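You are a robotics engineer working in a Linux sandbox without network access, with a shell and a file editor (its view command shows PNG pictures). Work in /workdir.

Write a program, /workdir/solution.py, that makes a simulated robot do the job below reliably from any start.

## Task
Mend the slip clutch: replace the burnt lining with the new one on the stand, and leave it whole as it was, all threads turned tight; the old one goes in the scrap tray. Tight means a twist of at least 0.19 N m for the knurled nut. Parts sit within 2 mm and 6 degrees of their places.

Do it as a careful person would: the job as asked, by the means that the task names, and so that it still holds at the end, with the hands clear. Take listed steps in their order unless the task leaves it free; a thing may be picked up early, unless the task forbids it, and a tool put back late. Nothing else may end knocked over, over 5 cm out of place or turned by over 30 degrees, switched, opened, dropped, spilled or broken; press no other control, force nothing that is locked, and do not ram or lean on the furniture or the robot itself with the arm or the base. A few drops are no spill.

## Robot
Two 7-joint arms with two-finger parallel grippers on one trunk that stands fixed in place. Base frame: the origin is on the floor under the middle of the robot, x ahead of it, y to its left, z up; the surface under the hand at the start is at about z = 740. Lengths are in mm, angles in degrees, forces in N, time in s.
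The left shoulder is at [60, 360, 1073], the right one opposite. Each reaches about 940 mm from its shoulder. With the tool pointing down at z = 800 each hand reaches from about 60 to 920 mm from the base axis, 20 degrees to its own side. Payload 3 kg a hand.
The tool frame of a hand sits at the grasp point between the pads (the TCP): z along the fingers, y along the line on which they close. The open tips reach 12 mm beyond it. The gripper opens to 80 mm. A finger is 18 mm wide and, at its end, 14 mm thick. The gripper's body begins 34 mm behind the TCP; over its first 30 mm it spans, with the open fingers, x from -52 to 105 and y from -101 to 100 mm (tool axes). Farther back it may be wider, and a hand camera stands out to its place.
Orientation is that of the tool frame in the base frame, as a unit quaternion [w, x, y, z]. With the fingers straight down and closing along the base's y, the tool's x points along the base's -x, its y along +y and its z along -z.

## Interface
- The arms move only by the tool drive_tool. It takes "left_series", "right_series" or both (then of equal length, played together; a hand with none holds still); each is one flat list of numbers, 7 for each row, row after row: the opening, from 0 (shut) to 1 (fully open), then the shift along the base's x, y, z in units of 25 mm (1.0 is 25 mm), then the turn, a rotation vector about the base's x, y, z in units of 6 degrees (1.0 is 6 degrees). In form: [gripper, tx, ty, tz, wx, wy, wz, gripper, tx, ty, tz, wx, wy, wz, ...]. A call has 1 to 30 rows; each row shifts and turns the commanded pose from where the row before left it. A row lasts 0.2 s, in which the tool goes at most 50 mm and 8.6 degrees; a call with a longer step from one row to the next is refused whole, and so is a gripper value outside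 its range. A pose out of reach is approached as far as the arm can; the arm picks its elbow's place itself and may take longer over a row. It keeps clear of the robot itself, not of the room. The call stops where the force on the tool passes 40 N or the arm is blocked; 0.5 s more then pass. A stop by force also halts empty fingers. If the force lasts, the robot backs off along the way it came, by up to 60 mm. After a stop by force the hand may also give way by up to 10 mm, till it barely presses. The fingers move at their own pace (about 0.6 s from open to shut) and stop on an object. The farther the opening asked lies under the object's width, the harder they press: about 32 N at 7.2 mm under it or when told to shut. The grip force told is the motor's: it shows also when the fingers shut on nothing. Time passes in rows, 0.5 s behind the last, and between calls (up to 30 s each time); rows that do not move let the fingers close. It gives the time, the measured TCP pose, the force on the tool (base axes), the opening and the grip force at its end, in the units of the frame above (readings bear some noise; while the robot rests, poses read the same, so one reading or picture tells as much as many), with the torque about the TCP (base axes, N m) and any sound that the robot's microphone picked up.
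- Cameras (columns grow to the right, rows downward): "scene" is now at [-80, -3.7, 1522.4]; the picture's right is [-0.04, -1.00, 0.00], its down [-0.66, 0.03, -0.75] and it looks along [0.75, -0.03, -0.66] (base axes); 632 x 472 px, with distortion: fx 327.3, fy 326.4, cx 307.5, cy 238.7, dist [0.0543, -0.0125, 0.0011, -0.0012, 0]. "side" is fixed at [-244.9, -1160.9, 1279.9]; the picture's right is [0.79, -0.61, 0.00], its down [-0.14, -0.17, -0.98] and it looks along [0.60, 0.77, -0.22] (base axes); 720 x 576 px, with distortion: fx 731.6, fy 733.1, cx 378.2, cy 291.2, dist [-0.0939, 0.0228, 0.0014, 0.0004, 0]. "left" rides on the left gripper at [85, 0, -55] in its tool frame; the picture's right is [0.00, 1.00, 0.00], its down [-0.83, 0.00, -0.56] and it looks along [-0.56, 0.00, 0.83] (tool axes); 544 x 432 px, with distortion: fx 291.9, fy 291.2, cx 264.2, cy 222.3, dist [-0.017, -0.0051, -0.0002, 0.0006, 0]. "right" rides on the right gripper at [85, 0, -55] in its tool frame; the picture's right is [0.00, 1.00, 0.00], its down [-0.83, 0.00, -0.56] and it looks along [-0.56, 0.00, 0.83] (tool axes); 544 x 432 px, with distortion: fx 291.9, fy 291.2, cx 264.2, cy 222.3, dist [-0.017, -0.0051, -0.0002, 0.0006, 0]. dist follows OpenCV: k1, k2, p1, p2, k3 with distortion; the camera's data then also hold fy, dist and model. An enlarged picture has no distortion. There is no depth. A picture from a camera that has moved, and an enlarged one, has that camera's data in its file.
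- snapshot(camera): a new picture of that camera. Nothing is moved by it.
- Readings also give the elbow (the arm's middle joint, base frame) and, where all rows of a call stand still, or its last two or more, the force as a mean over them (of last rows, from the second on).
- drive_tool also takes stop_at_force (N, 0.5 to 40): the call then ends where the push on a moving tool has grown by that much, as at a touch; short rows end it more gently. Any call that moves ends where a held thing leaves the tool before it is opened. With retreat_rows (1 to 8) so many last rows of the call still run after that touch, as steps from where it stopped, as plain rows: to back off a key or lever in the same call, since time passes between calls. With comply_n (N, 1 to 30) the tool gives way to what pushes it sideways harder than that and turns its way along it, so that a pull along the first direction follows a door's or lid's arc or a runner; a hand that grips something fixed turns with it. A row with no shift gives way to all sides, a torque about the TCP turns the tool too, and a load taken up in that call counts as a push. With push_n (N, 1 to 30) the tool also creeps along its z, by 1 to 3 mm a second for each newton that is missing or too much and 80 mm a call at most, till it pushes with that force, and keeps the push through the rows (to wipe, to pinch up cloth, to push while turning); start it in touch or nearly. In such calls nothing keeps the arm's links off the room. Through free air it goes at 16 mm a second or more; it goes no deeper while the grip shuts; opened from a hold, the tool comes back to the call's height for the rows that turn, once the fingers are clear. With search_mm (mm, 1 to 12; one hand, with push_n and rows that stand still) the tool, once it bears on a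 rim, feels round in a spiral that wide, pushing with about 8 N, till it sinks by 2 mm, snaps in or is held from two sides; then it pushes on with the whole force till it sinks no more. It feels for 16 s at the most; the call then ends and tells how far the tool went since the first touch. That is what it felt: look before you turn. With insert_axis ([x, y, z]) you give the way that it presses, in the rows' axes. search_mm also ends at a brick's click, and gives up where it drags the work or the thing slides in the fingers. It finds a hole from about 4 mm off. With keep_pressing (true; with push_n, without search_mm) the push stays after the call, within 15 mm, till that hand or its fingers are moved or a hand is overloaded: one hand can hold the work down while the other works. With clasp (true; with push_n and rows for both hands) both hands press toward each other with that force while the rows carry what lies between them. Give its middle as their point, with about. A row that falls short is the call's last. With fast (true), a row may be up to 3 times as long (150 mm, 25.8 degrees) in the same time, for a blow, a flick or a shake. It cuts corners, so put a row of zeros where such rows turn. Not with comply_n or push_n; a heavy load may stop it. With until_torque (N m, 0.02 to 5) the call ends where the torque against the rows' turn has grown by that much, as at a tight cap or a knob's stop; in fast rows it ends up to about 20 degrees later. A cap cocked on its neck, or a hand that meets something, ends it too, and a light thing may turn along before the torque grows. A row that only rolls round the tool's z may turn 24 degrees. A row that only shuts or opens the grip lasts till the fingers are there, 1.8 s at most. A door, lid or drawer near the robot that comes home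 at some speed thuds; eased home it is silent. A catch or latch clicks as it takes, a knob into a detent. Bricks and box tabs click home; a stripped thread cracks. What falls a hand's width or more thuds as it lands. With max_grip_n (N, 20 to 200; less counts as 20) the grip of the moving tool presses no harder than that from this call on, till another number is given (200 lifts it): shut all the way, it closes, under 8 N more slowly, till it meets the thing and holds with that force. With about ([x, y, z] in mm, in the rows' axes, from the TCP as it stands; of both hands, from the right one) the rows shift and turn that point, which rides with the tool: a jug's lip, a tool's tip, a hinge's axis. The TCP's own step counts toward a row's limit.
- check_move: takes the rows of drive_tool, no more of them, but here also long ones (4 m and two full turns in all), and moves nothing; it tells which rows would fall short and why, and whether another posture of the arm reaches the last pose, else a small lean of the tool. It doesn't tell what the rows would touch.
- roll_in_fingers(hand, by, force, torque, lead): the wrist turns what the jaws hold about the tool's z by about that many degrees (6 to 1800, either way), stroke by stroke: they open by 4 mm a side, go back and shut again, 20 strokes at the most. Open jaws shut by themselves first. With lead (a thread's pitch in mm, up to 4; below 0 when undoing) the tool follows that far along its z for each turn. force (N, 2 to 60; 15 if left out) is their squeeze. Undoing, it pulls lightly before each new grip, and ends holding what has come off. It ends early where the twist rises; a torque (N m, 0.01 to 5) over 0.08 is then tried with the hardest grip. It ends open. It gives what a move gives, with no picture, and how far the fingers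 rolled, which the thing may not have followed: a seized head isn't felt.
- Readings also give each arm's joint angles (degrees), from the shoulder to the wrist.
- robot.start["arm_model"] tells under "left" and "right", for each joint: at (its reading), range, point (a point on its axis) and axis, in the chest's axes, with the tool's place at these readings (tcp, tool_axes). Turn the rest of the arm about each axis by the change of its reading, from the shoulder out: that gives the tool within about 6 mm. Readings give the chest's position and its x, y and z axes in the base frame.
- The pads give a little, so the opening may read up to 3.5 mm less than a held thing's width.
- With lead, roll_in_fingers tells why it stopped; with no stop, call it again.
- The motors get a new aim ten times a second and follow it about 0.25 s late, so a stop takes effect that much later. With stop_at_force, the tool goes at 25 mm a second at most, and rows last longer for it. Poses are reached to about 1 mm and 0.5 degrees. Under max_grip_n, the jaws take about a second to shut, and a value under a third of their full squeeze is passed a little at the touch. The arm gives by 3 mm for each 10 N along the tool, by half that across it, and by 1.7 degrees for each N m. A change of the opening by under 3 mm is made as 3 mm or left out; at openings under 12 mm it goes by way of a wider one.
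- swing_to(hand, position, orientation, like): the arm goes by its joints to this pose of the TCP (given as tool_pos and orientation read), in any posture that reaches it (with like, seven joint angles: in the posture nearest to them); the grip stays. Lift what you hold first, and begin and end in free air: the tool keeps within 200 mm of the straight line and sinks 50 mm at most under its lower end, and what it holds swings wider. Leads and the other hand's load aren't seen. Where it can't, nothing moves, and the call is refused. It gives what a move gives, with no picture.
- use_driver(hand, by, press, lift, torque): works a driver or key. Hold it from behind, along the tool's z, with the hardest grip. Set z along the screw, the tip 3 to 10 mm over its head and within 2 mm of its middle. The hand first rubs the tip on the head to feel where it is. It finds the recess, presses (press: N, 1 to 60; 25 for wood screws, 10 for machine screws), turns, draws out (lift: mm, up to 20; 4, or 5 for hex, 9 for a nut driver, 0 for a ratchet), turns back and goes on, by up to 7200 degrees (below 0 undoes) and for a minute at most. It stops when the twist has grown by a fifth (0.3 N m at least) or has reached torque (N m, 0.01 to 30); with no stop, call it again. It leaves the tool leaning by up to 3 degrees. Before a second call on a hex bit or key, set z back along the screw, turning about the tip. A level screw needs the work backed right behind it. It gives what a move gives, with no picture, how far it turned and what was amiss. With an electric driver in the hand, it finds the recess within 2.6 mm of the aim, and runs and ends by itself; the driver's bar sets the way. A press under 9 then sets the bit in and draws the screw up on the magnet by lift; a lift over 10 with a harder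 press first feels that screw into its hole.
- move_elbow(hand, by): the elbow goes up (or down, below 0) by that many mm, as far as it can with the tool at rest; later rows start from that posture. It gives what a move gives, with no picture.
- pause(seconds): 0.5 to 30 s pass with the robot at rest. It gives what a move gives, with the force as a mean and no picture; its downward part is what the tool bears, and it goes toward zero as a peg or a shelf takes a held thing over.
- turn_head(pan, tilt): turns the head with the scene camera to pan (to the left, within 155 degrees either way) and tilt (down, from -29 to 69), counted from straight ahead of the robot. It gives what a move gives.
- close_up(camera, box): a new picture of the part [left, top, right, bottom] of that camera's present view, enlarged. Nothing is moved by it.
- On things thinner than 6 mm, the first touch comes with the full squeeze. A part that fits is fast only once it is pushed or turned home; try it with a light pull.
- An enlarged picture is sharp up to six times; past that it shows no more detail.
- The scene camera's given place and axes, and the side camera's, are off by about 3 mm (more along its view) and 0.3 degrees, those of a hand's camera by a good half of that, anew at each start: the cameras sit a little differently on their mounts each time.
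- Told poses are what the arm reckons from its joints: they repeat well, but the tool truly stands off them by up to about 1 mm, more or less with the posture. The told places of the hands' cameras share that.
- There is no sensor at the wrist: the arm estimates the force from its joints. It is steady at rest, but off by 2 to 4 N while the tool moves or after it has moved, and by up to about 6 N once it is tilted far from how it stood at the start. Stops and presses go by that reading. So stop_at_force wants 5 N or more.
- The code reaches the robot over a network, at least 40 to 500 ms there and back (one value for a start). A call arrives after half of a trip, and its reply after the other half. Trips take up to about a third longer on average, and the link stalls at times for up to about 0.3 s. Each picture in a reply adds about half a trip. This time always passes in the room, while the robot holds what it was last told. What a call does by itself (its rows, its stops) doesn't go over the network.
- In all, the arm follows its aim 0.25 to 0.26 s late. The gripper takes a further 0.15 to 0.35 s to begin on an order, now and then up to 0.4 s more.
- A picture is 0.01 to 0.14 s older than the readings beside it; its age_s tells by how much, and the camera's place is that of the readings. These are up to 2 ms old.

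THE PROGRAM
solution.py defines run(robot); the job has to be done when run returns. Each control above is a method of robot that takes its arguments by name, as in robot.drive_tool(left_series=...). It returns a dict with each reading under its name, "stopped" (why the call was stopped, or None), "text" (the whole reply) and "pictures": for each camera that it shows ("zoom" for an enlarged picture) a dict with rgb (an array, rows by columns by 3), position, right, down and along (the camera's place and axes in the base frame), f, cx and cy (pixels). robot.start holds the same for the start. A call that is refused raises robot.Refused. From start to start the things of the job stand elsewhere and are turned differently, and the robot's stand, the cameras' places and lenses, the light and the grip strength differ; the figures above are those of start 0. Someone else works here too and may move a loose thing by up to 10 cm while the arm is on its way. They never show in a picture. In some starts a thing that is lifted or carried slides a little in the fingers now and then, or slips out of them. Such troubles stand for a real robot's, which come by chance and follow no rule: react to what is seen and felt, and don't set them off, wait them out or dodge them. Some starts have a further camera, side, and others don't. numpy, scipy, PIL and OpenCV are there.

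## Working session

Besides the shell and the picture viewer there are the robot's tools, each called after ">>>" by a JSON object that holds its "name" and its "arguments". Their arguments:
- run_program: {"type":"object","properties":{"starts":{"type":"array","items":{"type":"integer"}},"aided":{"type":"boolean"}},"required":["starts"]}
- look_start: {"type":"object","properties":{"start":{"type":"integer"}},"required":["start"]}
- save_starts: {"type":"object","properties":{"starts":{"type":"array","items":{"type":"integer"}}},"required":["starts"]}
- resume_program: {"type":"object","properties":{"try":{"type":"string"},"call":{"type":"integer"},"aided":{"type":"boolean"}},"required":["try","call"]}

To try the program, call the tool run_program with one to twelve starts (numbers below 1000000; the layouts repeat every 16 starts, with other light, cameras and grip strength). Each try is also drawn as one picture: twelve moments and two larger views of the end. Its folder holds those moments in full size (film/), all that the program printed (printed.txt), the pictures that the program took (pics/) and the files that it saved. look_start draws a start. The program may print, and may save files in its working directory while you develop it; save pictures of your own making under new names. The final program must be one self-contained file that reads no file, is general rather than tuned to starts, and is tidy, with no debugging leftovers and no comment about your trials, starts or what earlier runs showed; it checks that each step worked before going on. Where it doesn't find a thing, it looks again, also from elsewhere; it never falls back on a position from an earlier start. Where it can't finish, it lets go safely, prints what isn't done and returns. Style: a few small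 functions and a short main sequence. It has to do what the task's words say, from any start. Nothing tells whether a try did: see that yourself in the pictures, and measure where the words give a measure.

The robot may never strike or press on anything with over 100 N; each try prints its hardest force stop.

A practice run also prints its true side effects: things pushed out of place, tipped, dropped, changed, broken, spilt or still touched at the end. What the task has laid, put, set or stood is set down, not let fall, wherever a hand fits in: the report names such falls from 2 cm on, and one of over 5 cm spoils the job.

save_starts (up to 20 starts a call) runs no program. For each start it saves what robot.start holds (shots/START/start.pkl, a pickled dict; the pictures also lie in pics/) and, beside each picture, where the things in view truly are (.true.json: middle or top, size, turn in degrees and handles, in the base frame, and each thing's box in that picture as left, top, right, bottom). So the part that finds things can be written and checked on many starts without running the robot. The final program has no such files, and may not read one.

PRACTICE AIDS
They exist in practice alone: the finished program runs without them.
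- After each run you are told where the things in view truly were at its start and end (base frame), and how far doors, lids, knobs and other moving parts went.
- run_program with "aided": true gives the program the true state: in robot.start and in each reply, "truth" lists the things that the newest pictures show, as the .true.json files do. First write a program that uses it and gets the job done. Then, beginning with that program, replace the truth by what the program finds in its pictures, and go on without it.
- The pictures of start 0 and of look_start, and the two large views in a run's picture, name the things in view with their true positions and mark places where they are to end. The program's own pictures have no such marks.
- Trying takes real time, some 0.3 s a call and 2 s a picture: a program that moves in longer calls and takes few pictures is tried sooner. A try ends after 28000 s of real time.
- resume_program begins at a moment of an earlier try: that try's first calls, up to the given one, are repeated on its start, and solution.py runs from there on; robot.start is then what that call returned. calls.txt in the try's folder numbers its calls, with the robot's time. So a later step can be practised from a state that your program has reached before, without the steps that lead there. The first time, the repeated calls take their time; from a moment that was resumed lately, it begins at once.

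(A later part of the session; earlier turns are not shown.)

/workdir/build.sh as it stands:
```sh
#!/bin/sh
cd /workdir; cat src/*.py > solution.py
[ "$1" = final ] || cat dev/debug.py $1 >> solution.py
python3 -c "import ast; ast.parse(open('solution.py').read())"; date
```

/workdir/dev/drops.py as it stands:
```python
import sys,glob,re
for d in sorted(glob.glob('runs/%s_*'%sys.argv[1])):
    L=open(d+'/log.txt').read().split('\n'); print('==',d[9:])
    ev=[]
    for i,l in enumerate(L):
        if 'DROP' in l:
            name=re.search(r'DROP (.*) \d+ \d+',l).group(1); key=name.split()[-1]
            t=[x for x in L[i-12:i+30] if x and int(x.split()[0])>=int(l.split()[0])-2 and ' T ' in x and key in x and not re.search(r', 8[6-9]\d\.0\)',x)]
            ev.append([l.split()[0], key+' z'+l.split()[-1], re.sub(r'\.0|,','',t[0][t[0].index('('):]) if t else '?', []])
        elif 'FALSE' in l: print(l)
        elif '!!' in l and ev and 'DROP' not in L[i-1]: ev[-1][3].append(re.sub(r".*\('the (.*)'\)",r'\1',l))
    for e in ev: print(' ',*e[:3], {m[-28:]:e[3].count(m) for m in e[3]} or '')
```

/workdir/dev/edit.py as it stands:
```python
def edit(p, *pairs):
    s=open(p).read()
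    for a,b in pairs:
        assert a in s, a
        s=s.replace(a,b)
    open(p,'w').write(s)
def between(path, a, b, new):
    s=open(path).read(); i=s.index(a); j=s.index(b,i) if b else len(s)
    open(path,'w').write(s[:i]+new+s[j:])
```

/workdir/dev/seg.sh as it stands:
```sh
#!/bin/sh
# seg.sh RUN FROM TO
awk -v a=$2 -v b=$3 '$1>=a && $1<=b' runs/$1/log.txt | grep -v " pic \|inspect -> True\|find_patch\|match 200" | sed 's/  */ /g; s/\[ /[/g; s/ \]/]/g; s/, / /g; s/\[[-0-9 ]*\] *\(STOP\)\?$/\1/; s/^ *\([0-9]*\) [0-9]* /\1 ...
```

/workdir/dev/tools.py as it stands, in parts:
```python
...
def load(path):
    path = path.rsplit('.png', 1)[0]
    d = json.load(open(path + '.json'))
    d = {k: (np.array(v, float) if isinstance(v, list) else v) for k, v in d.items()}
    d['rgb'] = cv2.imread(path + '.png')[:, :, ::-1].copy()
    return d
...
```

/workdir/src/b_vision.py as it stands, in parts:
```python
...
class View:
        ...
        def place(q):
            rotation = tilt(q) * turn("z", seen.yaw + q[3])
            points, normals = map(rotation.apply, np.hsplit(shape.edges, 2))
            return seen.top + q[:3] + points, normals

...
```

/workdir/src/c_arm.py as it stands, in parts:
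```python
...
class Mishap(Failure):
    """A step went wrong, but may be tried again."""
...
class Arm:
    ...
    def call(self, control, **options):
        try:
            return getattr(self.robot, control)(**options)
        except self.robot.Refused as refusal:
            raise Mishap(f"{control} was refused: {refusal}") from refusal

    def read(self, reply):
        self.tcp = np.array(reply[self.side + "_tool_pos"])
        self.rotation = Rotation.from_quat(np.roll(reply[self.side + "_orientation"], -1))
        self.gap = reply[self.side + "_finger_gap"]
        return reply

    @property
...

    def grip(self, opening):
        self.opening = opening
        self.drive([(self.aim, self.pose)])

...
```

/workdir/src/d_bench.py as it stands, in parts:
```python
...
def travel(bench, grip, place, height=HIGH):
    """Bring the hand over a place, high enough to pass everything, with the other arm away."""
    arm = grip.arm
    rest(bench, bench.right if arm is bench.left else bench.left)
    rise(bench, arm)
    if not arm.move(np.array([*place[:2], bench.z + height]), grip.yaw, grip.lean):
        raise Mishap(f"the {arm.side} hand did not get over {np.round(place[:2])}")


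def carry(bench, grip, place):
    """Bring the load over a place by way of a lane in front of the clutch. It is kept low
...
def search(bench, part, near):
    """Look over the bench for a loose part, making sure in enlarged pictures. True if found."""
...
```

View /workdir/pics/ev.png

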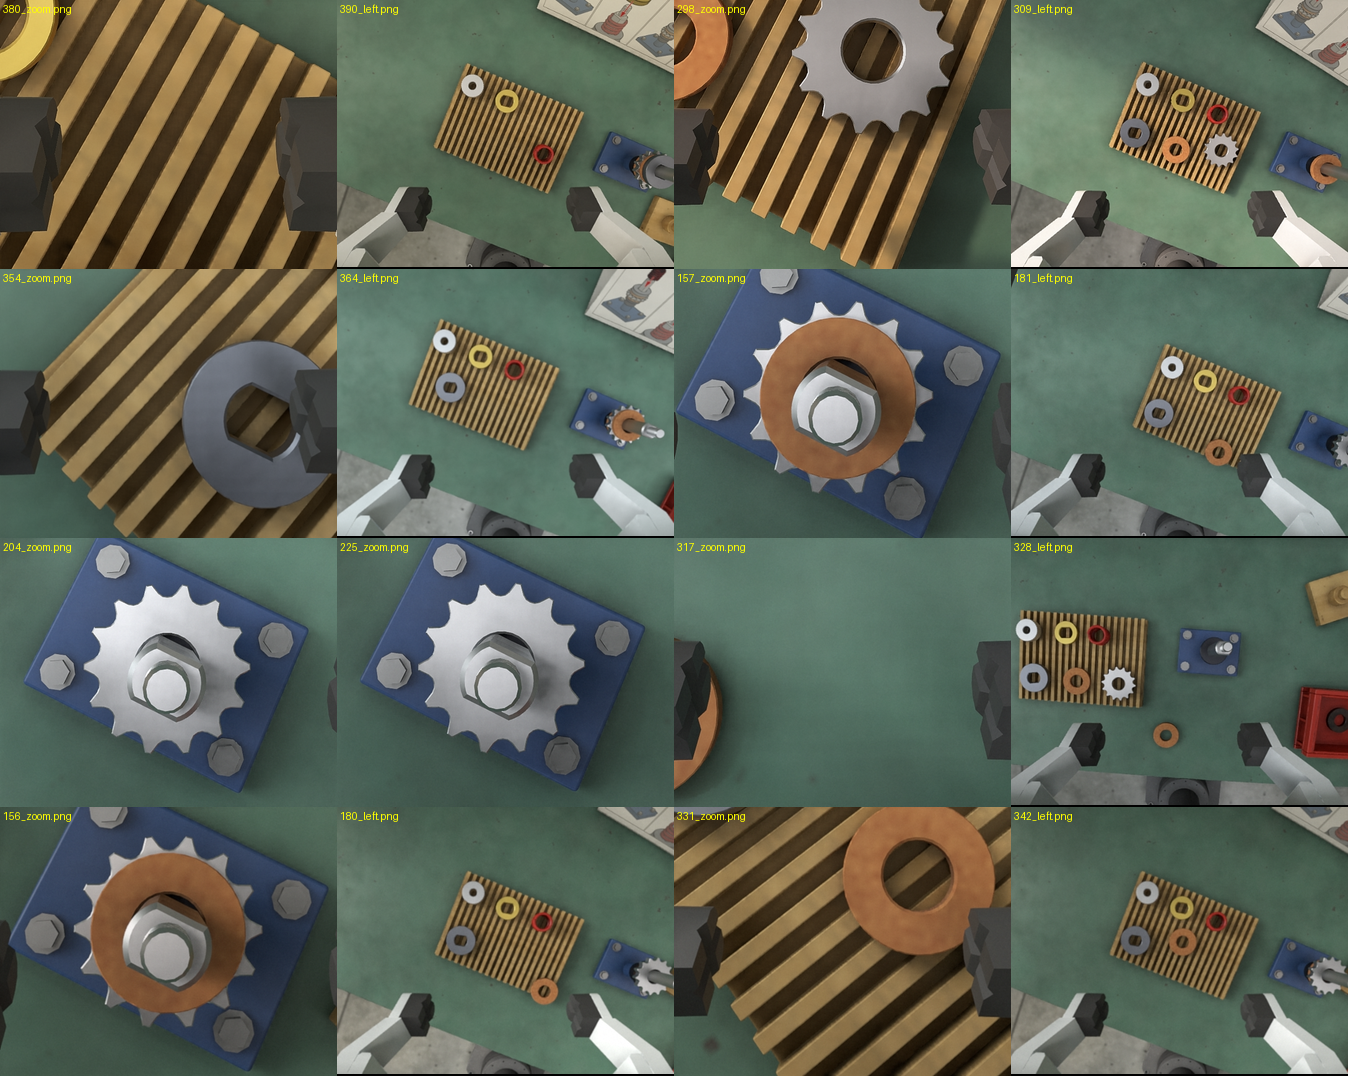

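```bash
cd /workdir && cp solution.py dev/final_024.py && md5sum solution.py && ./build.sh dev/x_drop.py
```

```text
3ee949f48e4091bcc9bb151550df6b74  solution.py
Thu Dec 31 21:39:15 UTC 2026
```

>>> {"name": "run_program", "arguments": {"starts": [2,4,5,14,8,11], "aided": true}}

```text
start 2: the program ran to its end; ended at 1837 s after 718 calls; force stops 0; side effects: none; picture: runs/025_start2/film.png
truly, at the start (base frame, mm): lining middle [762.0, -13.0, 769.0], turned -91.0 degrees; clutch sprocket middle [790.0, 100.0, 800.0], turned -90.0 degrees; lining middle [790.0, 100.0, 807.0], turned -90.0 degrees; pressure plate middle [790.0, 100.0, 814.0], turned -90.0 degrees; clutch spring middle [790.0, 100.0, 830.0], turned -90.0 degrees; keyed washer middle [790.0, 100.0, 845.0], turned -90.0 degrees; knurled nut middle [790.0, 100.0, 857.0], turned -90.0 degrees; burnt lining middle [790.0, 100.0, 793.0], turned -90.0 degrees; scrap tray top [680.0, -160.0, 744.0], turned -90.0 degrees; scrap tray middle [680.0, -160.0, 760.0], turned -90.0 degrees; stand middle [762.0, -13.0, 757.0], turned -91.0 degrees; ribbed board middle [760.0, 330.0, 747.0], turned -90.0 degrees
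truly, at the end (base frame, mm): lining middle [790.0, 100.0, 793.0], turned -94.0 degrees; clutch sprocket middle [790.0, 100.0, 800.0], turned -90.0 degrees; lining middle [790.0, 100.0, 807.0], turned -82.0 degrees; pressure plate middle [790.0, 100.0, 814.0], turned -90.0 degrees; clutch spring middle [790.0, 100.0, 830.0], turned -103.0 degrees; keyed washer middle [790.0, 100.0, 845.0], turned -90.0 degrees; knurled nut middle [790.0, 100.0, 857.0], turned 87.0 degrees; burnt lining middle [681.0, -160.0, 747.0], turned -132.0 degrees; scrap tray top [680.0, -160.0, 744.0], turned -90.0 degrees; ribbed board middle [760.0, 330.0, 747.0], turned -90.0 degrees; scrap tray middle [680.0, -160.0, 760.0], turned -90.0 degrees

start 4: the program ran to its end; ended at 1908 s after 835 calls; force stops 0; side effects: none; picture: runs/025_start4/film.png
truly, at the start (base frame, mm): lining middle [825.0, -102.0, 769.0], turned -121.0 degrees; clutch sprocket middle [790.0, 150.0, 800.0], turned -90.0 degrees; lining middle [790.0, 150.0, 807.0], turned -90.0 degrees; pressure plate middle [790.0, 150.0, 814.0], turned -90.0 degrees; clutch spring middle [790.0, 150.0, 830.0], turned -90.0 degrees; keyed washer middle [790.0, 150.0, 845.0], turned -90.0 degrees; knurled nut middle [790.0, 150.0, 857.0], turned -90.0 degrees; burnt lining middle [790.0, 150.0, 793.0], turned -90.0 degrees; scrap tray top [680.0, -110.0, 744.0], turned -90.0 degrees; scrap tray middle [680.0, -110.0, 760.0], turned -90.0 degrees; stand middle [825.0, -102.0, 757.0], turned -121.0 degrees
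truly, at the end (base frame, mm): lining middle [790.0, 150.0, 793.0], turned -120.0 degrees; clutch sprocket middle [790.0, 150.0, 800.0], turned -116.0 degrees; lining middle [790.0, 150.0, 807.0], turned -82.0 degrees; pressure plate middle [790.0, 150.0, 814.0], turned -90.0 degrees; clutch spring middle [790.0, 150.0, 830.0], turned -130.0 degrees; keyed washer middle [790.0, 151.0, 845.0], turned -90.0 degrees; knurled nut middle [790.0, 150.0, 857.0], turned -88.0 degrees; burnt lining middle [678.0, -108.0, 747.0], turned -131.0 degrees; scrap tray top [680.0, -110.0, 744.0], turned -90.0 degrees; ribbed board middle [760.0, 383.0, 747.0], turned -91.0 degrees; scrap tray middle [680.0, -110.0, 760.0], turned -90.0 degrees

start 5: the program ran to its end; ended at 1490 s after 533 calls; force stops 0; side effects: none; picture: runs/025_start5/film.png
truly, at the start (base frame, mm): lining middle [907.0, -169.0, 769.0], turned -67.0 degrees; clutch sprocket middle [790.0, 50.0, 800.0], turned -90.0 degrees; lining middle [790.0, 50.0, 807.0], turned -90.0 degrees; pressure plate middle [790.0, 50.0, 814.0], turned -90.0 degrees; clutch spring middle [790.0, 50.0, 830.0], turned -90.0 degrees; keyed washer middle [790.0, 50.0, 845.0], turned -90.0 degrees; knurled nut middle [790.0, 50.0, 857.0], turned -90.0 degrees; burnt lining middle [790.0, 50.0, 793.0], turned -90.0 degrees; scrap tray top [680.0, -210.0, 744.0], turned -90.0 degrees; scrap tray middle [680.0, -210.0, 760.0], turned -90.0 degrees; ribbed board middle [760.0, 280.0, 747.0], turned -90.0 degrees
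truly, at the end (base frame, mm): lining middle [790.0, 50.0, 793.0], turned -49.0 degrees; clutch sprocket middle [790.0, 50.0, 800.0], turned -90.0 degrees; lining middle [790.0, 50.0, 807.0], turned -95.0 degrees; pressure plate middle [790.0, 50.0, 814.0], turned -90.0 degrees; clutch spring middle [790.0, 50.0, 830.0], turned -90.0 degrees; keyed washer middle [790.0, 50.0, 845.0], turned -90.0 degrees; knurled nut middle [790.0, 50.0, 857.0], turned -139.0 degrees; burnt lining middle [681.0, -208.0, 747.0], turned -132.0 degrees; scrap tray top [680.0, -210.0, 744.0], turned -90.0 degrees; ribbed board middle [760.0, 280.0, 747.0], turned -90.0 degrees; scrap tray middle [680.0, -210.0, 760.0], turned -90.0 degrees

start 14: the program ran to its end; ended at 1709 s after 713 calls; force stops 0; side effects: none; picture: runs/025_start14/film.png
truly, at the start (base frame, mm): lining middle [832.0, -137.0, 769.0], turned -105.0 degrees; clutch sprocket middle [790.0, 100.0, 800.0], turned -90.0 degrees; lining middle [790.0, 100.0, 807.0], turned -90.0 degrees; pressure plate middle [790.0, 100.0, 814.0], turned -90.0 degrees; clutch spring middle [790.0, 100.0, 830.0], turned -90.0 degrees; keyed washer middle [790.0, 100.0, 845.0], turned -90.0 degrees; knurled nut middle [790.0, 100.0, 857.0], turned -90.0 degrees; burnt lining middle [790.0, 100.0, 793.0], turned -90.0 degrees; scrap tray top [680.0, -160.0, 744.0], turned -90.0 degrees; scrap tray middle [680.0, -160.0, 760.0], turned -90.0 degrees; stand middle [832.0, -137.0, 757.0], turned -105.0 degrees; ribbed board middle [760.0, 330.0, 747.0], turned -90.0 degrees
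truly, at the end (base frame, mm): lining middle [790.0, 101.0, 793.0], turned -89.0 degrees; clutch sprocket middle [790.0, 101.0, 800.0], turned -90.0 degrees; lining middle [790.0, 100.0, 807.0], turned -88.0 degrees; pressure plate middle [790.0, 101.0, 814.0], turned -90.0 degrees; clutch spring middle [790.0, 101.0, 830.0], turned -104.0 degrees; keyed washer middle [790.0, 100.0, 845.0], turned -90.0 degrees; knurled nut middle [790.0, 100.0, 857.0], turned 94.0 degrees; burnt lining middle [680.0, -159.0, 747.0], turned -133.0 degrees; scrap tray top [680.0, -160.0, 744.0], turned -90.0 degrees; ribbed board middle [761.0, 329.0, 747.0], turned -90.0 degrees; scrap tray middle [680.0, -160.0, 760.0], turned -90.0 degrees; stand middle [832.0, -137.0, 757.0], turned -105.0 degrees

start 8: the program ran to its end; ended at 1203 s after 519 calls; force stops 0; side effects: none; picture: runs/025_start8/film.png
truly, at the start (base frame, mm): lining middle [821.0, -55.0, 769.0], turned -98.0 degrees; clutch sprocket middle [790.0, 150.0, 800.0], turned -90.0 degrees; lining middle [790.0, 150.0, 807.0], turned -90.0 degrees; pressure plate middle [790.0, 150.0, 814.0], turned -90.0 degrees; clutch spring middle [790.0, 150.0, 830.0], turned -90.0 degrees; keyed washer middle [790.0, 150.0, 845.0], turned -90.0 degrees; knurled nut middle [790.0, 150.0, 857.0], turned -90.0 degrees; burnt lining middle [790.0, 150.0, 793.0], turned -90.0 degrees; scrap tray top [680.0, -110.0, 744.0], turned -90.0 degrees; scrap tray middle [680.0, -110.0, 760.0], turned -90.0 degrees; ribbed board middle [760.0, 380.0, 747.0], turned -90.0 degrees; stand middle [821.0, -55.0, 757.0], turned -98.0 degrees
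truly, at the end (base frame, mm): lining middle [790.0, 150.0, 793.0], turned -88.0 degrees; clutch sprocket middle [790.0, 150.0, 800.0], turned 141.0 degrees; lining middle [719.0, 464.0, 766.0], turned -80.0 degrees; pressure plate middle [722.0, 454.0, 759.0], turned -52.0 degrees; clutch spring middle [806.0, 339.0, 767.0], turned -38.0 degrees; keyed washer middle [806.0, 401.0, 758.0], turned -77.0 degrees; knurled nut middle [806.0, 465.0, 763.0], turned -36.0 degrees; burnt lining middle [681.0, -109.0, 747.0], turned -141.0 degrees; scrap tray top [680.0, -110.0, 744.0], turned -90.0 degrees; ribbed board middle [760.0, 380.0, 747.0], turned -90.0 degrees; scrap tray middle [680.0, -110.0, 760.0], turned -90.0 degrees
Stopped, because the upper lining is nowhere to be seen within reach. Not done: mount the upper lining, mount the pressure plate, mount the spring, mount the keyed washer, mount the knurled nut, tighten the knurled nut.

start 11: the program ran to its end; ended at 1668 s after 672 calls; force stops 0; side effects: none; picture: runs/025_start11/film.png
truly, at the start (base frame, mm): lining middle [810.0, -21.0, 769.0], turned -86.0 degrees; clutch sprocket middle [790.0, 200.0, 800.0], turned -90.0 degrees; lining middle [790.0, 200.0, 807.0], turned -90.0 degrees; pressure plate middle [790.0, 200.0, 814.0], turned -90.0 degrees; clutch spring middle [790.0, 200.0, 830.0], turned -90.0 degrees; keyed washer middle [790.0, 200.0, 845.0], turned -90.0 degrees; knurled nut middle [790.0, 200.0, 857.0], turned -90.0 degrees; burnt lining middle [790.0, 200.0, 793.0], turned -90.0 degrees; scrap tray top [680.0, -60.0, 744.0], turned -90.0 degrees; scrap tray middle [680.0, -60.0, 760.0], turned -90.0 degrees; ribbed board middle [760.0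, 430.0, 747.0], turned -90.0 degrees
truly, at the end (base frame, mm): lining middle [790.0, 200.0, 793.0], turned -63.0 degrees; clutch sprocket middle [790.0, 200.0, 800.0], turned -90.0 degrees; lining middle [790.0, 200.0, 807.0], turned -80.0 degrees; pressure plate middle [790.0, 200.0, 814.0], turned -90.0 degrees; clutch spring middle [789.0, 200.0, 830.0], turned -100.0 degrees; keyed washer middle [790.0, 200.0, 845.0], turned -90.0 degrees; knurled nut middle [790.0, 200.0, 857.0], turned -44.0 degrees; burnt lining middle [684.0, -59.0, 747.0], turned -130.0 degrees; scrap tray top [680.0, -60.0, 744.0], turned -90.0 degrees; ribbed board middle [760.0, 430.0, 747.0], turned -90.0 degrees; scrap tray middle [680.0, -60.0, 760.0], turned -90.0 degrees
```

```bash
cd /workdir && ./build.sh final && md5sum solution.py && python3 dev/drops.py 025 | head -80; cat runs/025_*/printed.txt | cut -c1-200
```

```text
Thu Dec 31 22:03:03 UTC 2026
3ee949f48e4091bcc9bb151550df6b74  solution.py
== start11
  59 nut z889 (693 352 763) -83 0 
  86 nut z799 (694 512 763) -46 0 
  153 spring z891 (716 202 752) -89 0 
  225 lining z792 (694 397 758) -77 0 
  381 sprocket z792 (696 248 744) -87 0 
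  487 spring z801 (736 389 767) -98 0 
  517 spring z801 (696 388 767) -98 0 
  573 washer z792 (697 237 743) -87 0 
== start14
  101 spring z823 (696 101 752) -90 0 
  131 spring z890 (696 194 752) -98 0 
  367 lining z791 (697 263 758) -83 0 
  449 spring z890 (695 102 752) -149 0 
  479 spring z890 (719 100 752) -126 0 
  537 washer z881 (726 102 743) -95 0 {'down beside the keyed washer': 2}
  618 washer z791 (694 326 758) -78 0 
== start2
  102 spring z800 (697 116 752) -86 0 
  131 spring z845 (697 117 752) -86 0 
  163 spring z800 (755 291 767) -85 0 
  191 spring z800 (718 291 767) -86 0 
  263 lining z791 (696 270 758) -85 0 
  375 lining z859 (696 100 744) -92 0 
  510 spring z800 (689 195 752) -76 0 
  562 spring z890 (718 100 752) -125 0 
  645 nut z843 (696 102 748) 95 0 
== start4
  57 nut z888 (733 122 750) -111 8 
  104 washer z881 (727 127 743) -118 0 {'washer is not in the fingers': 1}
  173 spring z800 (696 167 752) -89 0 
  208 spring z890 (690 208 752) -89 0 
  278 lining z791 (696 275 758) -84 0 
  369 lining z881 ? 
  436 lining z858 (698 148 743) -109 0 
  491 sprocket z791 (696 241 752) -87 15 {'rocket is not in the fingers': 1}
  638 spring z800 (747 344 767) -62 0 
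  668 spring z890 (695 248 752) -76 0 
== start5
  59 nut z888 (695 214 763) -146 0 
  148 plate z835 (695 50 744) -90 0 
  328 sprocket z790 (695 85 744) -91 0 
== start8
  102 spring z801 (694 212 752) -87 0 
  132 spring z801 (693 311 767) -66 0 
  179 plate z882 (719 148 744) -89 0 
  250 sprocket z792 (694 150 744) -90 0 {'lining is not in the fingers': 1, 'did not get over [791. 150.]': 1}
  439 lining z908 (723 331 971) -101 7 {"for the upper lining there')": 1}
  462 lining z915 (719 464 766) -80 0 {'lining is not in the fingers': 1, 'here to be seen within reach': 1}
Stopped, because the upper lining is nowhere to be seen within reach. Not done: mount the upper lining, mount the pressure plate, mount the spring, mount the keyed washer, mount the knurled nut, tight
```

```bash
cd /workdir; grep '!!' runs/025_start8/log.txt | sed 's/  */ /g' | cut -c1-110 | tail -12; n=$(grep '!!.*\[791. 150' runs/025_start8/log.txt | head -1 | awk '{print $1}'); dev/seg.sh 025_start8 $((n-14)) 446 135 | grep -v "match\|colour" | head -90
```

```text
132 418 !! Mishap('the spring did not get over [807. 339.]')
179 511 !! DROP pressure plate 4 882
179 511 !! Mishap('the pressure plate did not get over [723. 456.]')
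250 657 !! DROP sprocket 1 792
250 657 !! Mishap('the sprocket did not get over [723. 304.]')
292 754 !! Mishap('the burnt lining is not in the fingers')
433 1049 !! Mishap('the upper lining did not get over [791. 150.]')
439 1058 !! DROP upper lining 3 908
456 1086 !! Mishap('there is no place for the upper lining there')
462 1099 !! DROP upper lining 3 915
476 1124 !! Mishap('the upper lining is not in the fingers')
518 1199 !! Failure('the upper lining is nowhere to be seen within reach')
419 refine 60 <[790.98 149.96 806.02] yaw -0.1 s 0.81 lean [-0. -0.]> rough 0.70
419 mount -> True
419 MOUNT upper lining
419 PICK left(37,45) room 12 upper lining
420 . l [723.4 378.8 882.] (36,45) gap 58.5 f [0.3 -1.1 1.3] 
421 . l [722.8 379. 787.7] (37,45) gap 58.5 f [0.1 -2.0 2.1] 
422 refine 47 <[723.5 379.24 761.95] yaw -0.0 s 0.94 lean [0. 0.]> rough 0.88
423 . l [722.8 379.1 787.9] (37,45) gap 58.5 f [0.1 -2.0 2.1] 
424 . l [722.5 379.6 755.5] (36,45) gap 58.5 f [-0.1 -1.0 1.0] STOP
424 T pressure plate (722.0 455.0 759.0) -52.0 0
425 . l [723.2 379.6 756.5] (37,45) gap 58.5 f [0.0 -0.4 0.7] 
426 . l [723.4 379.4 756.5] (37,45) gap 46.3 f [0.1 -0.7 0.6] 
427 . l [723.1 379.3 776.] (37,45) gap 46.3 f [0.1 -1.2 -1.6] 
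427 T lining (723.0 379.0 778.0) -79.0 0
427 CARRY left(26,45) room 12 [790.6 150.1 740.1]
428 . l [723.1 379.4 791.8] (37,45) gap 46.3 f [0.0 -2.3 -0.3] 
428 T lining (723.0 379.0 793.0) -79.0 0
429 . l [696.7 379.4 792.1] (37,45) gap 46.3 f [1.8 -1.1 1.9] 
429 T lining (696.0 379.0 794.0) -79.0 0
430 . l [696.4 379.1 792.] (37,45) gap 46.3 f [0.4 -0.7 1.0] 
430 T lining (696.0 379.0 793.0) -79.0 0
431 . l [696.3 150.2 791.4] (26,45) gap 46.3 f [0.8 -0.1 1.2] 
431 T lining (696.0 150.0 793.0) -90.0 0
432 . l [697.1 149.7 882.3] (26,45) gap 46.3 f [0.4 1.3 0.1] 
432 T lining (696.0 149.0 884.0) -89.0 0
433 . l [705. 149.6 883.] (26,45) gap 46.3 f [-0.4 -0.1 0.6] 
433 >> ['left hand out of reach approached as far as the arm can: row 1 (row 1: joint 5 6 at its end (1 is at the shoulder); short by 1
433 T lining (704.0 149.0 884.0) -89.0 0
433 !! Mishap('the upper lining did not get over [791. 150.]')
433 RECOVER upper lining
434 . l [704.8 149.7 882.7] (26,45) gap 46.3 f [-0.9 -0.7 0.5] 
434 T lining (704.0 150.0 884.0) -89.0 0
435 . l [704.7 149.8 882.6] (25,45) gap 46.3 f [-0.3 -0.7 1.5] 
435 T lining (704.0 150.0 884.0) -90.0 0
436 . r [600.7 -430.4 959.7] (-42,0) gap 57.7 f [-0.4 -0.4 1.0] 
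437 . l [695.9 170.2 888.9] (27,40) gap 46.3 f [0.5 -2.0 0.9] 
437 >> ['left hand out of reach approached as far as the arm can: row 3 (row 3: joint 5 6 at its end (1 is at the shoulder); short by 1
437 T lining (695.0 170.0 890.0) -89.0 3
438 . r [600.5 -430.7 959.7] (-43,0) gap 57.7 f [1.0 1.3 1.1] 
439 !! DROP upper lining 3 908
440 . r [720.8 -129.2 969.9] (-5,30) gap 79.6 f [-2.0 -0.7 -2.6] 
442 . r [600.1 -429.8 960.4] (-43,0) gap 79.6 f [0.9 -0.8 -1.6] 
443 . l [723.8 331.4 969.9] (14,50) gap 46.3 f [-0.3 -2.6 0.8] 
443 T lining (723.0 331.0 971.0) -101.0 7
444 T lining (723.0 332.0 971.0) -101.0 7
445 . l [724.5 110.3 969.9] (-4,50) gap 46.3 f [0.6 -0.9 1.6] 
445 T lining (723.0 110.0 971.0) -119.0 7
```

```bash
cd /workdir && awk '$1>=408 && $1<=437' runs/025_start8/log.txt | grep "\. l " | sed 's/  */ /g; s/ f \[[^]]*\]//' | cut -c1-110; python3 - <<'E'
import re,glob,pickle,numpy as np
st=pickle.load(open(sorted(glob.glob('shots/*/start.pkl'))[0],'rb'))
m=st['arm_model']['left']
print([j['range'] for j in m['joints']] if 'joints' in m else m.keys())
for f in sorted(glob.glob('runs/02[35]_*/log.txt')):
    J=[];P=[]
    for l in open(f):
        mm=re.search(r'\. l \[([^\]]*)\] \((-?\d+),(\d+)\).*\] \[([-\d ]+)\]',l)
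        if mm: J.append(list(map(int,mm[4].split()))); P.append((l.split()[0],np.round(np.array(mm[1].split(),float)).astype(int).tolist(),mm[2],mm[3]))
    J=np.array(J); k=J[:,5].argmin(); k5=J[:,4].argmin()
    print(f[5:17], 'min j6',J[k].tolist(),P[k],'min j5',J[k5,4], 'oor',open(f).read().count('out of reach'))
E
grep -c "out of reach" runs/01[89]_*/log.txt runs/02[012]_*/log.txt | grep -v ":0"
```

```text
408 997 . l [790.4 150.4 878. ] (26,45) gap 59.3 [ 36 42 -22 95 -55 21 -83] 
409 1001 . l [790.9 149.9 856. ] (25,45) gap 59.3 [ 36 45 -23 94 -56 20 -81] 
411 1002 . l [790.9 150.1 853.1] (25,45) gap 59.3 [ 36 46 -23 94 -56 19 -80] 
412 1003 . l [790.2 150.4 852. ] (25,45) gap 59.3 [ 36 46 -23 94 -56 19 -80] 
413 1010 . l [790.7 150.7 845.4] (25,45) gap 59.3 [ 36 46 -23 94 -57 19 -80] 
414 1016 . l [790.7 150.5 799.8] (25,45) gap 59.3 [ 38 53 -26 91 -56 16 -76] 
415 1018 . l [790.9 150.4 797.5] (25,45) gap 59.3 [ 38 53 -26 91 -56 16 -76] STOP
416 1020 . l [791. 150.4 797.5] (25,45) gap 71.5 [ 38 53 -26 91 -56 16 -76] 
417 1021 . l [790.1 151.2 881.5] (25,45) gap 71.5 [ 36 42 -23 96 -54 21 -84] 
418 1022 . l [790.1 149.6 882.2] (26,45) gap 71.5 [ 36 42 -22 95 -54 21 -84] 
420 1024 . l [723.4 378.8 882. ] (36,45) gap 58.5 [ 36 34 -43 116 -73 6 -66] 
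421 1029 . l [722.8 379. 787.7] (37,45) gap 58.5 [ 41 54 -50 107 -84 -4 -40] 
423 1030 . l [722.8 379.1 787.9] (37,45) gap 58.5 [ 41 54 -50 107 -84 -4 -40] 
424 1036 . l [722.5 379.6 755.5] (36,45) gap 58.5 [ 43 62 -54 102 -92 -8 -26] STOP
425 1037 . l [723.2 379.6 756.5] (37,45) gap 58.5 [ 43 62 -54 102 -91 -8 -28] 
426 1038 . l [723.4 379.4 756.5] (37,45) gap 46.3 [ 43 62 -54 102 -91 -8 -27] 
427 1040 . l [723.1 379.3 776. ] (37,45) gap 46.3 [ 42 57 -52 106 -86 -6 -36] 
428 1042 . l [723.1 379.4 791.8] (37,45) gap 46.3 [ 41 53 -50 108 -83 -4 -42] 
429 1043 . l [696.7 379.4 792.1] (37,45) gap 46.3 [ 47 57 -56 106 -109 -8 -12] 
430 1044 . l [696.4 379.1 792. ] (37,45) gap 46.3 [ 47 57 -56 106 -108 -8 -12] 
431 1047 . l [696.3 150.2 791.4] (26,45) gap 46.3 [ 68 80 -71 80 -127 -31 34] 
432 1048 . l [697.1 149.7 882.3] (26,45) gap 46.3 [ 66 65 -62 78 -154 -33 47] 
433 1049 . l [705. 149.6 883. ] (26,45) gap 46.3 [ 62 64 -57 75 -164 -33 54] 
434 1050 . l [704.8 149.7 882.7] (26,45) gap 46.3 [ 62 64 -57 75 -164 -33 54] 
435 1051 . l [704.7 149.8 882.6] (25,45) gap 46.3 [ 63 63 -57 75 -164 -32 53] 
437 1054 . l [695.9 170.2 888.9] (27,40) gap 46.3 [ 61 59 -55 79 -163 -33 50] 
dict_keys(['at', 'range', 'point', 'axis', 'slides', 'tcp', 'tool_axes'])
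023_start32/ min j6 [56, 58, -61, 117, -67, -12, -52] ('355', [695, 342, 800], '33', '45') min j5 -112 oor 0
023_start33/ min j6 [53, 58, -57, 124, -32, -14, -86] ('314', [694, 380, 791], '37', '45') min j5 -120 oor 0
023_start34/ min j6 [40, 45, -42, 114, -84, 7, -43] ('359', [695, 353, 792], '39', '45') min j5 -110 oor 0
023_start35/ min j6 [22, 39, -27, 112, -102, 12, -38] ('79', [696, 403, 792], '38', '45') min j5 -112 oor 0
023_start36/ min j6 [22, 39, -28, 112, -103, 12, -37] ('79', [696, 401, 791], '38', '45') min j5 -113 oor 0
023_start37/ min j6 [17, 55, -17, 88, -80, 15, -63] ('83', [807, 304, 755], '31', '45') min j5 -104 oor 0
023_start38/ min j6 [64, 61, -60, 118, -51, -14, -67] ('363', [696, 253, 792], '24', '45') min j5 -103 oor 0
023_start39/ min j6 [16, 52, -15, 91, -81, 16, -64] ('82', [803, 305, 772], '31', '45') min j5 -105 oor 0
023_start40/ min j6 [22, 39, -27, 112, -103, 13, -37] ('79', [695, 403, 792], '38', '45') min j5 -112 oor 0
023_start41/ min j6 [21, 39, -27, 113, -103, 13, -37] ('79', [693, 403, 791], '38', '45') min j5 -113 oor 0
023_start42/ min j6 [58, 61, -62, 116, -66, -14, -51] ('303', [696, 330, 792], '32', '45') min j5 -109 oor 0
023_start43/ min j6 [55, 62, -63, 115, -70, -15, -46] ('271', [696, 354, 791], '34', '45') min j5 -115 oor 0
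025_start11/ min j6 [46, 62, -50, 123, -15, -25, -108] ('538', [696, 387, 756], '27', '45') min j5 -103 oor 0
025_start14/ min j6 [70, 74, -62, 105, -53, -24, -63] ('469', [695, 102, 748], '3', '45') min j5 -123 oor 0
025_start2/l min j6 [53, 51, -45, 127, 0, -20, -129] ('556', [694, 292, 800], '20', '45') min j5 -107 oor 0
025_start4/l min j6 [45, 49, -38, 127, 12, -23, -142] ('714', [694, 343, 800], '24', '45') min j5 -102 oor 0
025_start5/l min j6 [37, 47, -28, 103, -92, 10, -46] ('220', [722, 205, 772], '22', '45') min j5 -103 oor 0
025_start8/l min j6 [66, 65, -62, 78, -154, -33, 47] ('432', [697, 150, 882], '26', '45') min j5 -164 oor 2
runs/020_start6/log.txt:1
```

```bash
cd /workdir && cat dev/kin.py; python3 - <<'E'
import re,glob,pickle,numpy as np
st=pickle.load(open(sorted(glob.glob('shots/*/start.pkl'))[0],'rb'))
print(st['arm_model']['left']['range'])
for f in ['runs/023_start43/log.txt']:
    last=None
    for l in open(f):
        mm=re.search(r'\. l \[([^\]]*)\] \((-?\d+),(\d+)\).*\] \[([-\d ]+)\]',l)
        if mm:
            J=np.array(list(map(int,mm[4].split()))); p=np.round(np.array(mm[1].split(),float)).astype(int)
            n=int(l.split()[0])
            if 170<n<330 and (last is None or abs(J-last).max()>14): print(n,p.tolist(),mm[2],mm[3],J.tolist()); last=J
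E
grep -B3 "out of reach" runs/020_start6/log.txt | sed 's/  */ /g; s/ f \[[^]]*\]//' | cut -c1-150
```

```text
import pickle, numpy as np, sys
from scipy.spatial.transform import Rotation as R
from scipy.optimize import least_squares
exec(open('src/a_shapes.py').read()+open('src/b_vision.py').read()+open('src/c_arm.py').read())
S=pickle.load(open('shots/0/start.pkl','rb'))
def fk(q,side='left'):
    m=S['arm_model'][side]; p=np.array(m['tcp']); A=np.array(m['tool_axes']).T
    for i in range(6,-1,-1):
        r=R.from_rotvec(np.array(m['axis'][i])*(q[i]-m['at'][i]),degrees=True); o=np.array(m['point'][i])
        p=o+r.apply(p-o); A=r.as_matrix()@A
    return p+[0,0,1073.1],R.from_matrix(A)
def ik(tip,pose,q0,side='left',j3=0):
    tcp=tip-tip_offset(pose)
    def f(q):
        p,r=fk(q,side); return np.r_[p-tcp,(r*pose.inv()).as_rotvec(degrees=True)*3,(q[2]-j3)]
    s=least_squares(f,q0); return s.x,np.abs(s.fun).max()
if __name__=='__main__':
  for sw in (25,32,40):
    print('swing',sw)
    for name,(x,y,z) in dict(shaft50=(790,50,790),shaft50h=(790,50,885),shaft200=(790,200,790),far=(815,430,755),near=(748,350,755),nearh=(748,350,885),meet=(680,140,740),close=(600,300,740),vfar=(880,200,740)).items():
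        yaw=np.degrees(np.arctan2(y-360,x-60))+sw
        out=[]
        for j3 in (-20,0,20):
            q,e=ik(np.array([x,y,z]),hand_pose(yaw,45),[20,50,0,90,-95,20,-70],j3=j3); out.append(f'{np.round(q[[1,3,4,5,6]]).astype(int)} {e:.0f}')
        print(f'{name:9}',*out)
[[-164.0, 164.0], [-99.0, 99.0], [-164.0, 164.0], [6.0, 174.0], [-164.0, 164.0], [-33.0, 179.0], [-209.0, 119.0]]
171 [722, 353, 788] 35 45 [14, 39, -14, 108, -99, 18, -46]
173 [722, 353, 881] 34 45 [13, 27, -13, 115, -86, 19, -63]
174 [790, 200, 882] 26 45 [17, 38, -4, 97, -72, 26, -77]
185 [694, 202, 882] 26 45 [22, 26, -7, 116, -84, 26, -62]
187 [649, 201, 792] 20 45 [25, 32, -9, 118, -109, 23, -38]
194 [650, 200, 882] 20 45 [25, 20, -9, 124, -96, 22, -55]
195 [600, 430, 960] 43 0 [-6, 6, -1, 126, 0, 47, -145]
217 [809, -22, 883] -17 20 [19, 60, 14, 59, -22, 44, -159]
221 [811, -21, 759] -17 20 [20, 75, 13, 50, -23, 38, -159]
226 [694, -21, 792] -17 20 [24, 48, 8, 93, -27, 21, -145]
228 [649, 200, 793] 20 20 [28, 33, -14, 123, -25, 10, -118]
236 [650, 201, 882] 40 45 [59, 27, -41, 123, -61, 26, -62]
237 [650, 201, 788] 40 45 [57, 42, -39, 119, -64, 18, -50]
247 [694, 200, 883] 26 45 [52, 32, -40, 118, -69, 13, -67]
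248 [789, 200, 883] 26 45 [37, 41, -28, 99, -54, 16, -84]
262 [723, 352, 882] 34 45 [42, 35, -46, 117, -67, 5, -71]
263 [723, 354, 788] 34 45 [47, 56, -54, 110, -71, -7, -52]
274 [696, 201, 882] 26 45 [55, 33, -43, 118, -66, 11, -69]
275 [791, 201, 882] 26 45 [38, 42, -30, 99, -51, 15, -87]
289 [722, 429, 882] 41 45 [38, 38, -50, 117, -62, 3, -74]
290 [721, 429, 788] 41 45 [42, 58, -55, 112, -61, -8, -60]
300 [696, 200, 792] 26 45 [61, 53, -51, 114, -61, -1, -60]
301 [696, 200, 882] 26 45 [59, 35, -48, 118, -60, 8, -72]
302 [791, 200, 882] 26 45 [40, 43, -32, 100, -48, 14, -88]
315 [722, 504, 882] 47 45 [31, 39, -49, 116, -54, 2, -81]
316 [722, 504, 789] 47 45 [33, 57, -52, 111, -52, -7, -70]
326 [695, 200, 792] 26 45 [63, 54, -53, 115, -53, -3, -66]
327 [696, 201, 882] 26 45 [61, 37, -51, 119, -55, 6, -76]
328 [790, 200, 882] 26 45 [42, 43, -34, 100, -45, 13, -90]
139 383 pic close_up right
139 383 refine 31.5 <[1022.27 -100.1 805.59] yaw 0.0 s 0.80 lean [6.3 0.4]> rough 0.83
139 383 PARK spring
139 383 !! Failure('the spring is out of reach')
```

```bash
cd /workdir && python3 - <<'E'
import sys; sys.path.insert(0,'dev')
from edit import edit
edit('src/c_arm.py',
("""        self.gap = reply[self.side + "_finger_gap"]
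""","""        self.gap = reply[self.side + "_finger_gap"]
        self.joints = reply[self.side + "_joint angles"]
"""),
("""    def grip(self, opening):
""","""    def raise_elbow(self):
        \"\"\"Bring the elbow back up if it has swung out, as that straightens a leaning wrist.\"\"\"
        if abs(self.joints[2]) > 30:
            with suppress(Mishap):
                self.read(self.call("move_elbow", hand=self.side, by=150))

    def grip(self, opening):
"""))
edit('src/d_bench.py',
("""        raise Mishap(f"the {arm.side} hand did not get over {np.round(place[:2])}")
""","""        raise Mishap(f"the {arm.side} hand did not get over {np.round(place[:2])}")
    if grip.lean > 30:
        arm.raise_elbow()
"""))
E
./build.sh
```

```text
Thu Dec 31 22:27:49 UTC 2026
```

>>> {"name": "run_program", "arguments": {"starts": [32,33,38,42,43], "aided": true}}

```text
start 32: the program ran to its end; ended at 1334 s after 531 calls; force stops 0; side effects: none; picture: runs/026_start32/film.png
truly, at the start (base frame, mm): lining middle [803.0, 31.0, 769.0], turned -83.0 degrees; clutch sprocket middle [790.0, 150.0, 800.0], turned -90.0 degrees; lining middle [790.0, 150.0, 807.0], turned -90.0 degrees; pressure plate middle [790.0, 150.0, 814.0], turned -90.0 degrees; clutch spring middle [790.0, 150.0, 830.0], turned -90.0 degrees; keyed washer middle [790.0, 150.0, 845.0], turned -90.0 degrees; knurled nut middle [790.0, 150.0, 857.0], turned -90.0 degrees; burnt lining middle [790.0, 150.0, 793.0], turned -90.0 degrees; scrap tray top [680.0, -110.0, 744.0], turned -90.0 degrees; ribbed board middle [760.0, 380.0, 747.0], turned -90.0 degrees; scrap tray middle [680.0, -110.0, 760.0], turned -90.0 degrees
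truly, at the end (base frame, mm): lining middle [790.0, 151.0, 793.0], turned -78.0 degrees; clutch sprocket middle [790.0, 150.0, 800.0], turned -90.0 degrees; lining middle [790.0, 150.0, 807.0], turned -90.0 degrees; pressure plate middle [790.0, 151.0, 814.0], turned -90.0 degrees; clutch spring middle [790.0, 150.0, 830.0], turned -81.0 degrees; keyed washer middle [790.0, 150.0, 845.0], turned -90.0 degrees; knurled nut middle [790.0, 150.0, 857.0], turned -73.0 degrees; burnt lining middle [681.0, -109.0, 747.0], turned -132.0 degrees; scrap tray top [680.0, -110.0, 744.0], turned -90.0 degrees; ribbed board middle [760.0, 380.0, 747.0], turned -90.0 degrees; scrap tray middle [680.0, -110.0, 760.0], turned -90.0 degrees

start 33: the program ran to its end; ended at 1244 s after 436 calls; force stops 1, the hardest at 40 N; side effects: none; picture: runs/026_start33/film.png
truly, at the start (base frame, mm): lining middle [849.0, -31.0, 769.0], turned -57.0 degrees; clutch sprocket middle [790.0, 150.0, 800.0], turned -90.0 degrees; lining middle [790.0, 150.0, 807.0], turned -90.0 degrees; pressure plate middle [790.0, 150.0, 814.0], turned -90.0 degrees; clutch spring middle [790.0, 150.0, 830.0], turned -90.0 degrees; keyed washer middle [790.0, 150.0, 845.0], turned -90.0 degrees; knurled nut middle [790.0, 150.0, 857.0], turned -90.0 degrees; burnt lining middle [790.0, 150.0, 793.0], turned -90.0 degrees; scrap tray top [680.0, -110.0, 744.0], turned -90.0 degrees; scrap tray middle [680.0, -110.0, 760.0], turned -90.0 degrees; ribbed board middle [760.0, 380.0, 747.0], turned -90.0 degrees; stand middle [849.0, -31.0, 757.0], turned -57.0 degrees
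truly, at the end (base frame, mm): lining middle [790.0, 150.0, 793.0], turned -35.0 degrees; clutch sprocket middle [790.0, 150.0, 800.0], turned -90.0 degrees; lining middle [790.0, 150.0, 807.0], turned -90.0 degrees; pressure plate middle [790.0, 150.0, 814.0], turned -90.0 degrees; clutch spring middle [790.0, 150.0, 830.0], turned -95.0 degrees; keyed washer middle [790.0, 150.0, 845.0], turned -89.0 degrees; knurled nut middle [790.0, 150.0, 857.0], turned 105.0 degrees; burnt lining middle [681.0, -109.0, 747.0], turned -132.0 degrees; scrap tray top [680.0, -110.0, 744.0], turned -90.0 degrees; ribbed board middle [760.0, 380.0, 747.0], turned -90.0 degrees; scrap tray middle [680.0, -110.0, 760.0], turned -90.0 degrees

start 38: the program ran to its end; ended at 1320 s after 484 calls; force stops 0; side effects: none; picture: runs/026_start38/film.png
truly, at the start (base frame, mm): lining middle [813.0, -24.0, 769.0], turned -101.0 degrees; clutch sprocket middle [790.0, 100.0, 800.0], turned -90.0 degrees; lining middle [790.0, 100.0, 807.0], turned -90.0 degrees; pressure plate middle [790.0, 100.0, 814.0], turned -90.0 degrees; clutch spring middle [790.0, 100.0, 830.0], turned -90.0 degrees; keyed washer middle [790.0, 100.0, 845.0], turned -90.0 degrees; knurled nut middle [790.0, 100.0, 857.0], turned -90.0 degrees; burnt lining middle [790.0, 100.0, 793.0], turned -90.0 degrees; scrap tray top [680.0, -160.0, 744.0], turned -90.0 degrees; scrap tray middle [680.0, -160.0, 760.0], turned -90.0 degrees
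truly, at the end (base frame, mm): lining middle [790.0, 100.0, 793.0], turned -103.0 degrees; clutch sprocket middle [790.0, 100.0, 800.0], turned -90.0 degrees; lining middle [790.0, 100.0, 807.0], turned -87.0 degrees; pressure plate middle [790.0, 100.0, 814.0], turned -89.0 degrees; clutch spring middle [790.0, 100.0, 830.0], turned -86.0 degrees; keyed washer middle [790.0, 100.0, 845.0], turned -90.0 degrees; knurled nut middle [790.0, 100.0, 857.0], turned 95.0 degrees; burnt lining middle [681.0, -160.0, 747.0], turned -134.0 degrees; scrap tray top [680.0, -160.0, 744.0], turned -90.0 degrees; ribbed board middle [761.0, 329.0, 747.0], turned -90.0 degrees; scrap tray middle [680.0, -160.0, 760.0], turned -90.0 degrees

start 42: the program ran to its end; ended at 1194 s after 435 calls; force stops 0; side effects: none; picture: runs/026_start42/film.png
truly, at the start (base frame, mm): lining middle [791.0, -23.0, 769.0], turned -91.0 degrees; clutch sprocket middle [790.0, 100.0, 800.0], turned -90.0 degrees; lining middle [790.0, 100.0, 807.0], turned -90.0 degrees; pressure plate middle [790.0, 100.0, 814.0], turned -90.0 degrees; clutch spring middle [790.0, 100.0, 830.0], turned -90.0 degrees; keyed washer middle [790.0, 100.0, 845.0], turned -90.0 degrees; knurled nut middle [790.0, 100.0, 857.0], turned -90.0 degrees; burnt lining middle [790.0, 100.0, 793.0], turned -90.0 degrees; scrap tray top [680.0, -160.0, 744.0], turned -90.0 degrees; scrap tray middle [680.0, -160.0, 760.0], turned -90.0 degrees; stand middle [791.0, -23.0, 757.0], turned -91.0 degrees
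truly, at the end (base frame, mm): lining middle [790.0, 100.0, 793.0], turned -84.0 degrees; clutch sprocket middle [790.0, 100.0, 800.0], turned -90.0 degrees; lining middle [790.0, 100.0, 807.0], turned -90.0 degrees; pressure plate middle [790.0, 100.0, 814.0], turned -90.0 degrees; clutch spring middle [790.0, 100.0, 830.0], turned -90.0 degrees; keyed washer middle [790.0, 100.0, 845.0], turned -90.0 degrees; knurled nut middle [790.0, 100.0, 857.0], turned -85.0 degrees; burnt lining middle [680.0, -158.0, 747.0], turned -132.0 degrees; scrap tray top [680.0, -160.0, 744.0], turned -90.0 degrees; ribbed board middle [760.0, 330.0, 747.0], turned -90.0 degrees; scrap tray middle [680.0, -160.0, 760.0], turned -90.0 degrees

start 43: the program ran to its end; ended at 1182 s after 454 calls; force stops 1, the hardest at 40 N; side effects: none; picture: runs/026_start43/film.png
truly, at the start (base frame, mm): lining middle [810.0, -21.0, 769.0], turned -86.0 degrees; clutch sprocket middle [790.0, 200.0, 800.0], turned -90.0 degrees; lining middle [790.0, 200.0, 807.0], turned -90.0 degrees; pressure plate middle [790.0, 200.0, 814.0], turned -90.0 degrees; clutch spring middle [790.0, 200.0, 830.0], turned -90.0 degrees; keyed washer middle [790.0, 200.0, 845.0], turned -90.0 degrees; knurled nut middle [790.0, 200.0, 857.0], turned -90.0 degrees; burnt lining middle [790.0, 200.0, 793.0], turned -90.0 degrees; scrap tray top [680.0, -60.0, 744.0], turned -90.0 degrees; scrap tray middle [680.0, -60.0, 760.0], turned -90.0 degrees; stand middle [810.0, -21.0, 757.0], turned -86.0 degrees
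truly, at the end (base frame, mm): lining middle [790.0, 200.0, 793.0], turned -64.0 degrees; clutch sprocket middle [790.0, 200.0, 800.0], turned -90.0 degrees; lining middle [790.0, 200.0, 807.0], turned -91.0 degrees; pressure plate middle [790.0, 200.0, 814.0], turned -90.0 degrees; clutch spring middle [790.0, 201.0, 830.0], turned -90.0 degrees; keyed washer middle [790.0, 200.0, 845.0], turned -90.0 degrees; knurled nut middle [790.0, 200.0, 857.0], turned 114.0 degrees; burnt lining middle [681.0, -62.0, 747.0], turned -130.0 degrees; scrap tray top [680.0, -60.0, 744.0], turned -90.0 degrees; ribbed board middle [761.0, 429.0, 747.0], turned -90.0 degrees; scrap tray middle [680.0, -60.0, 760.0], turned -90.0 degrees
```

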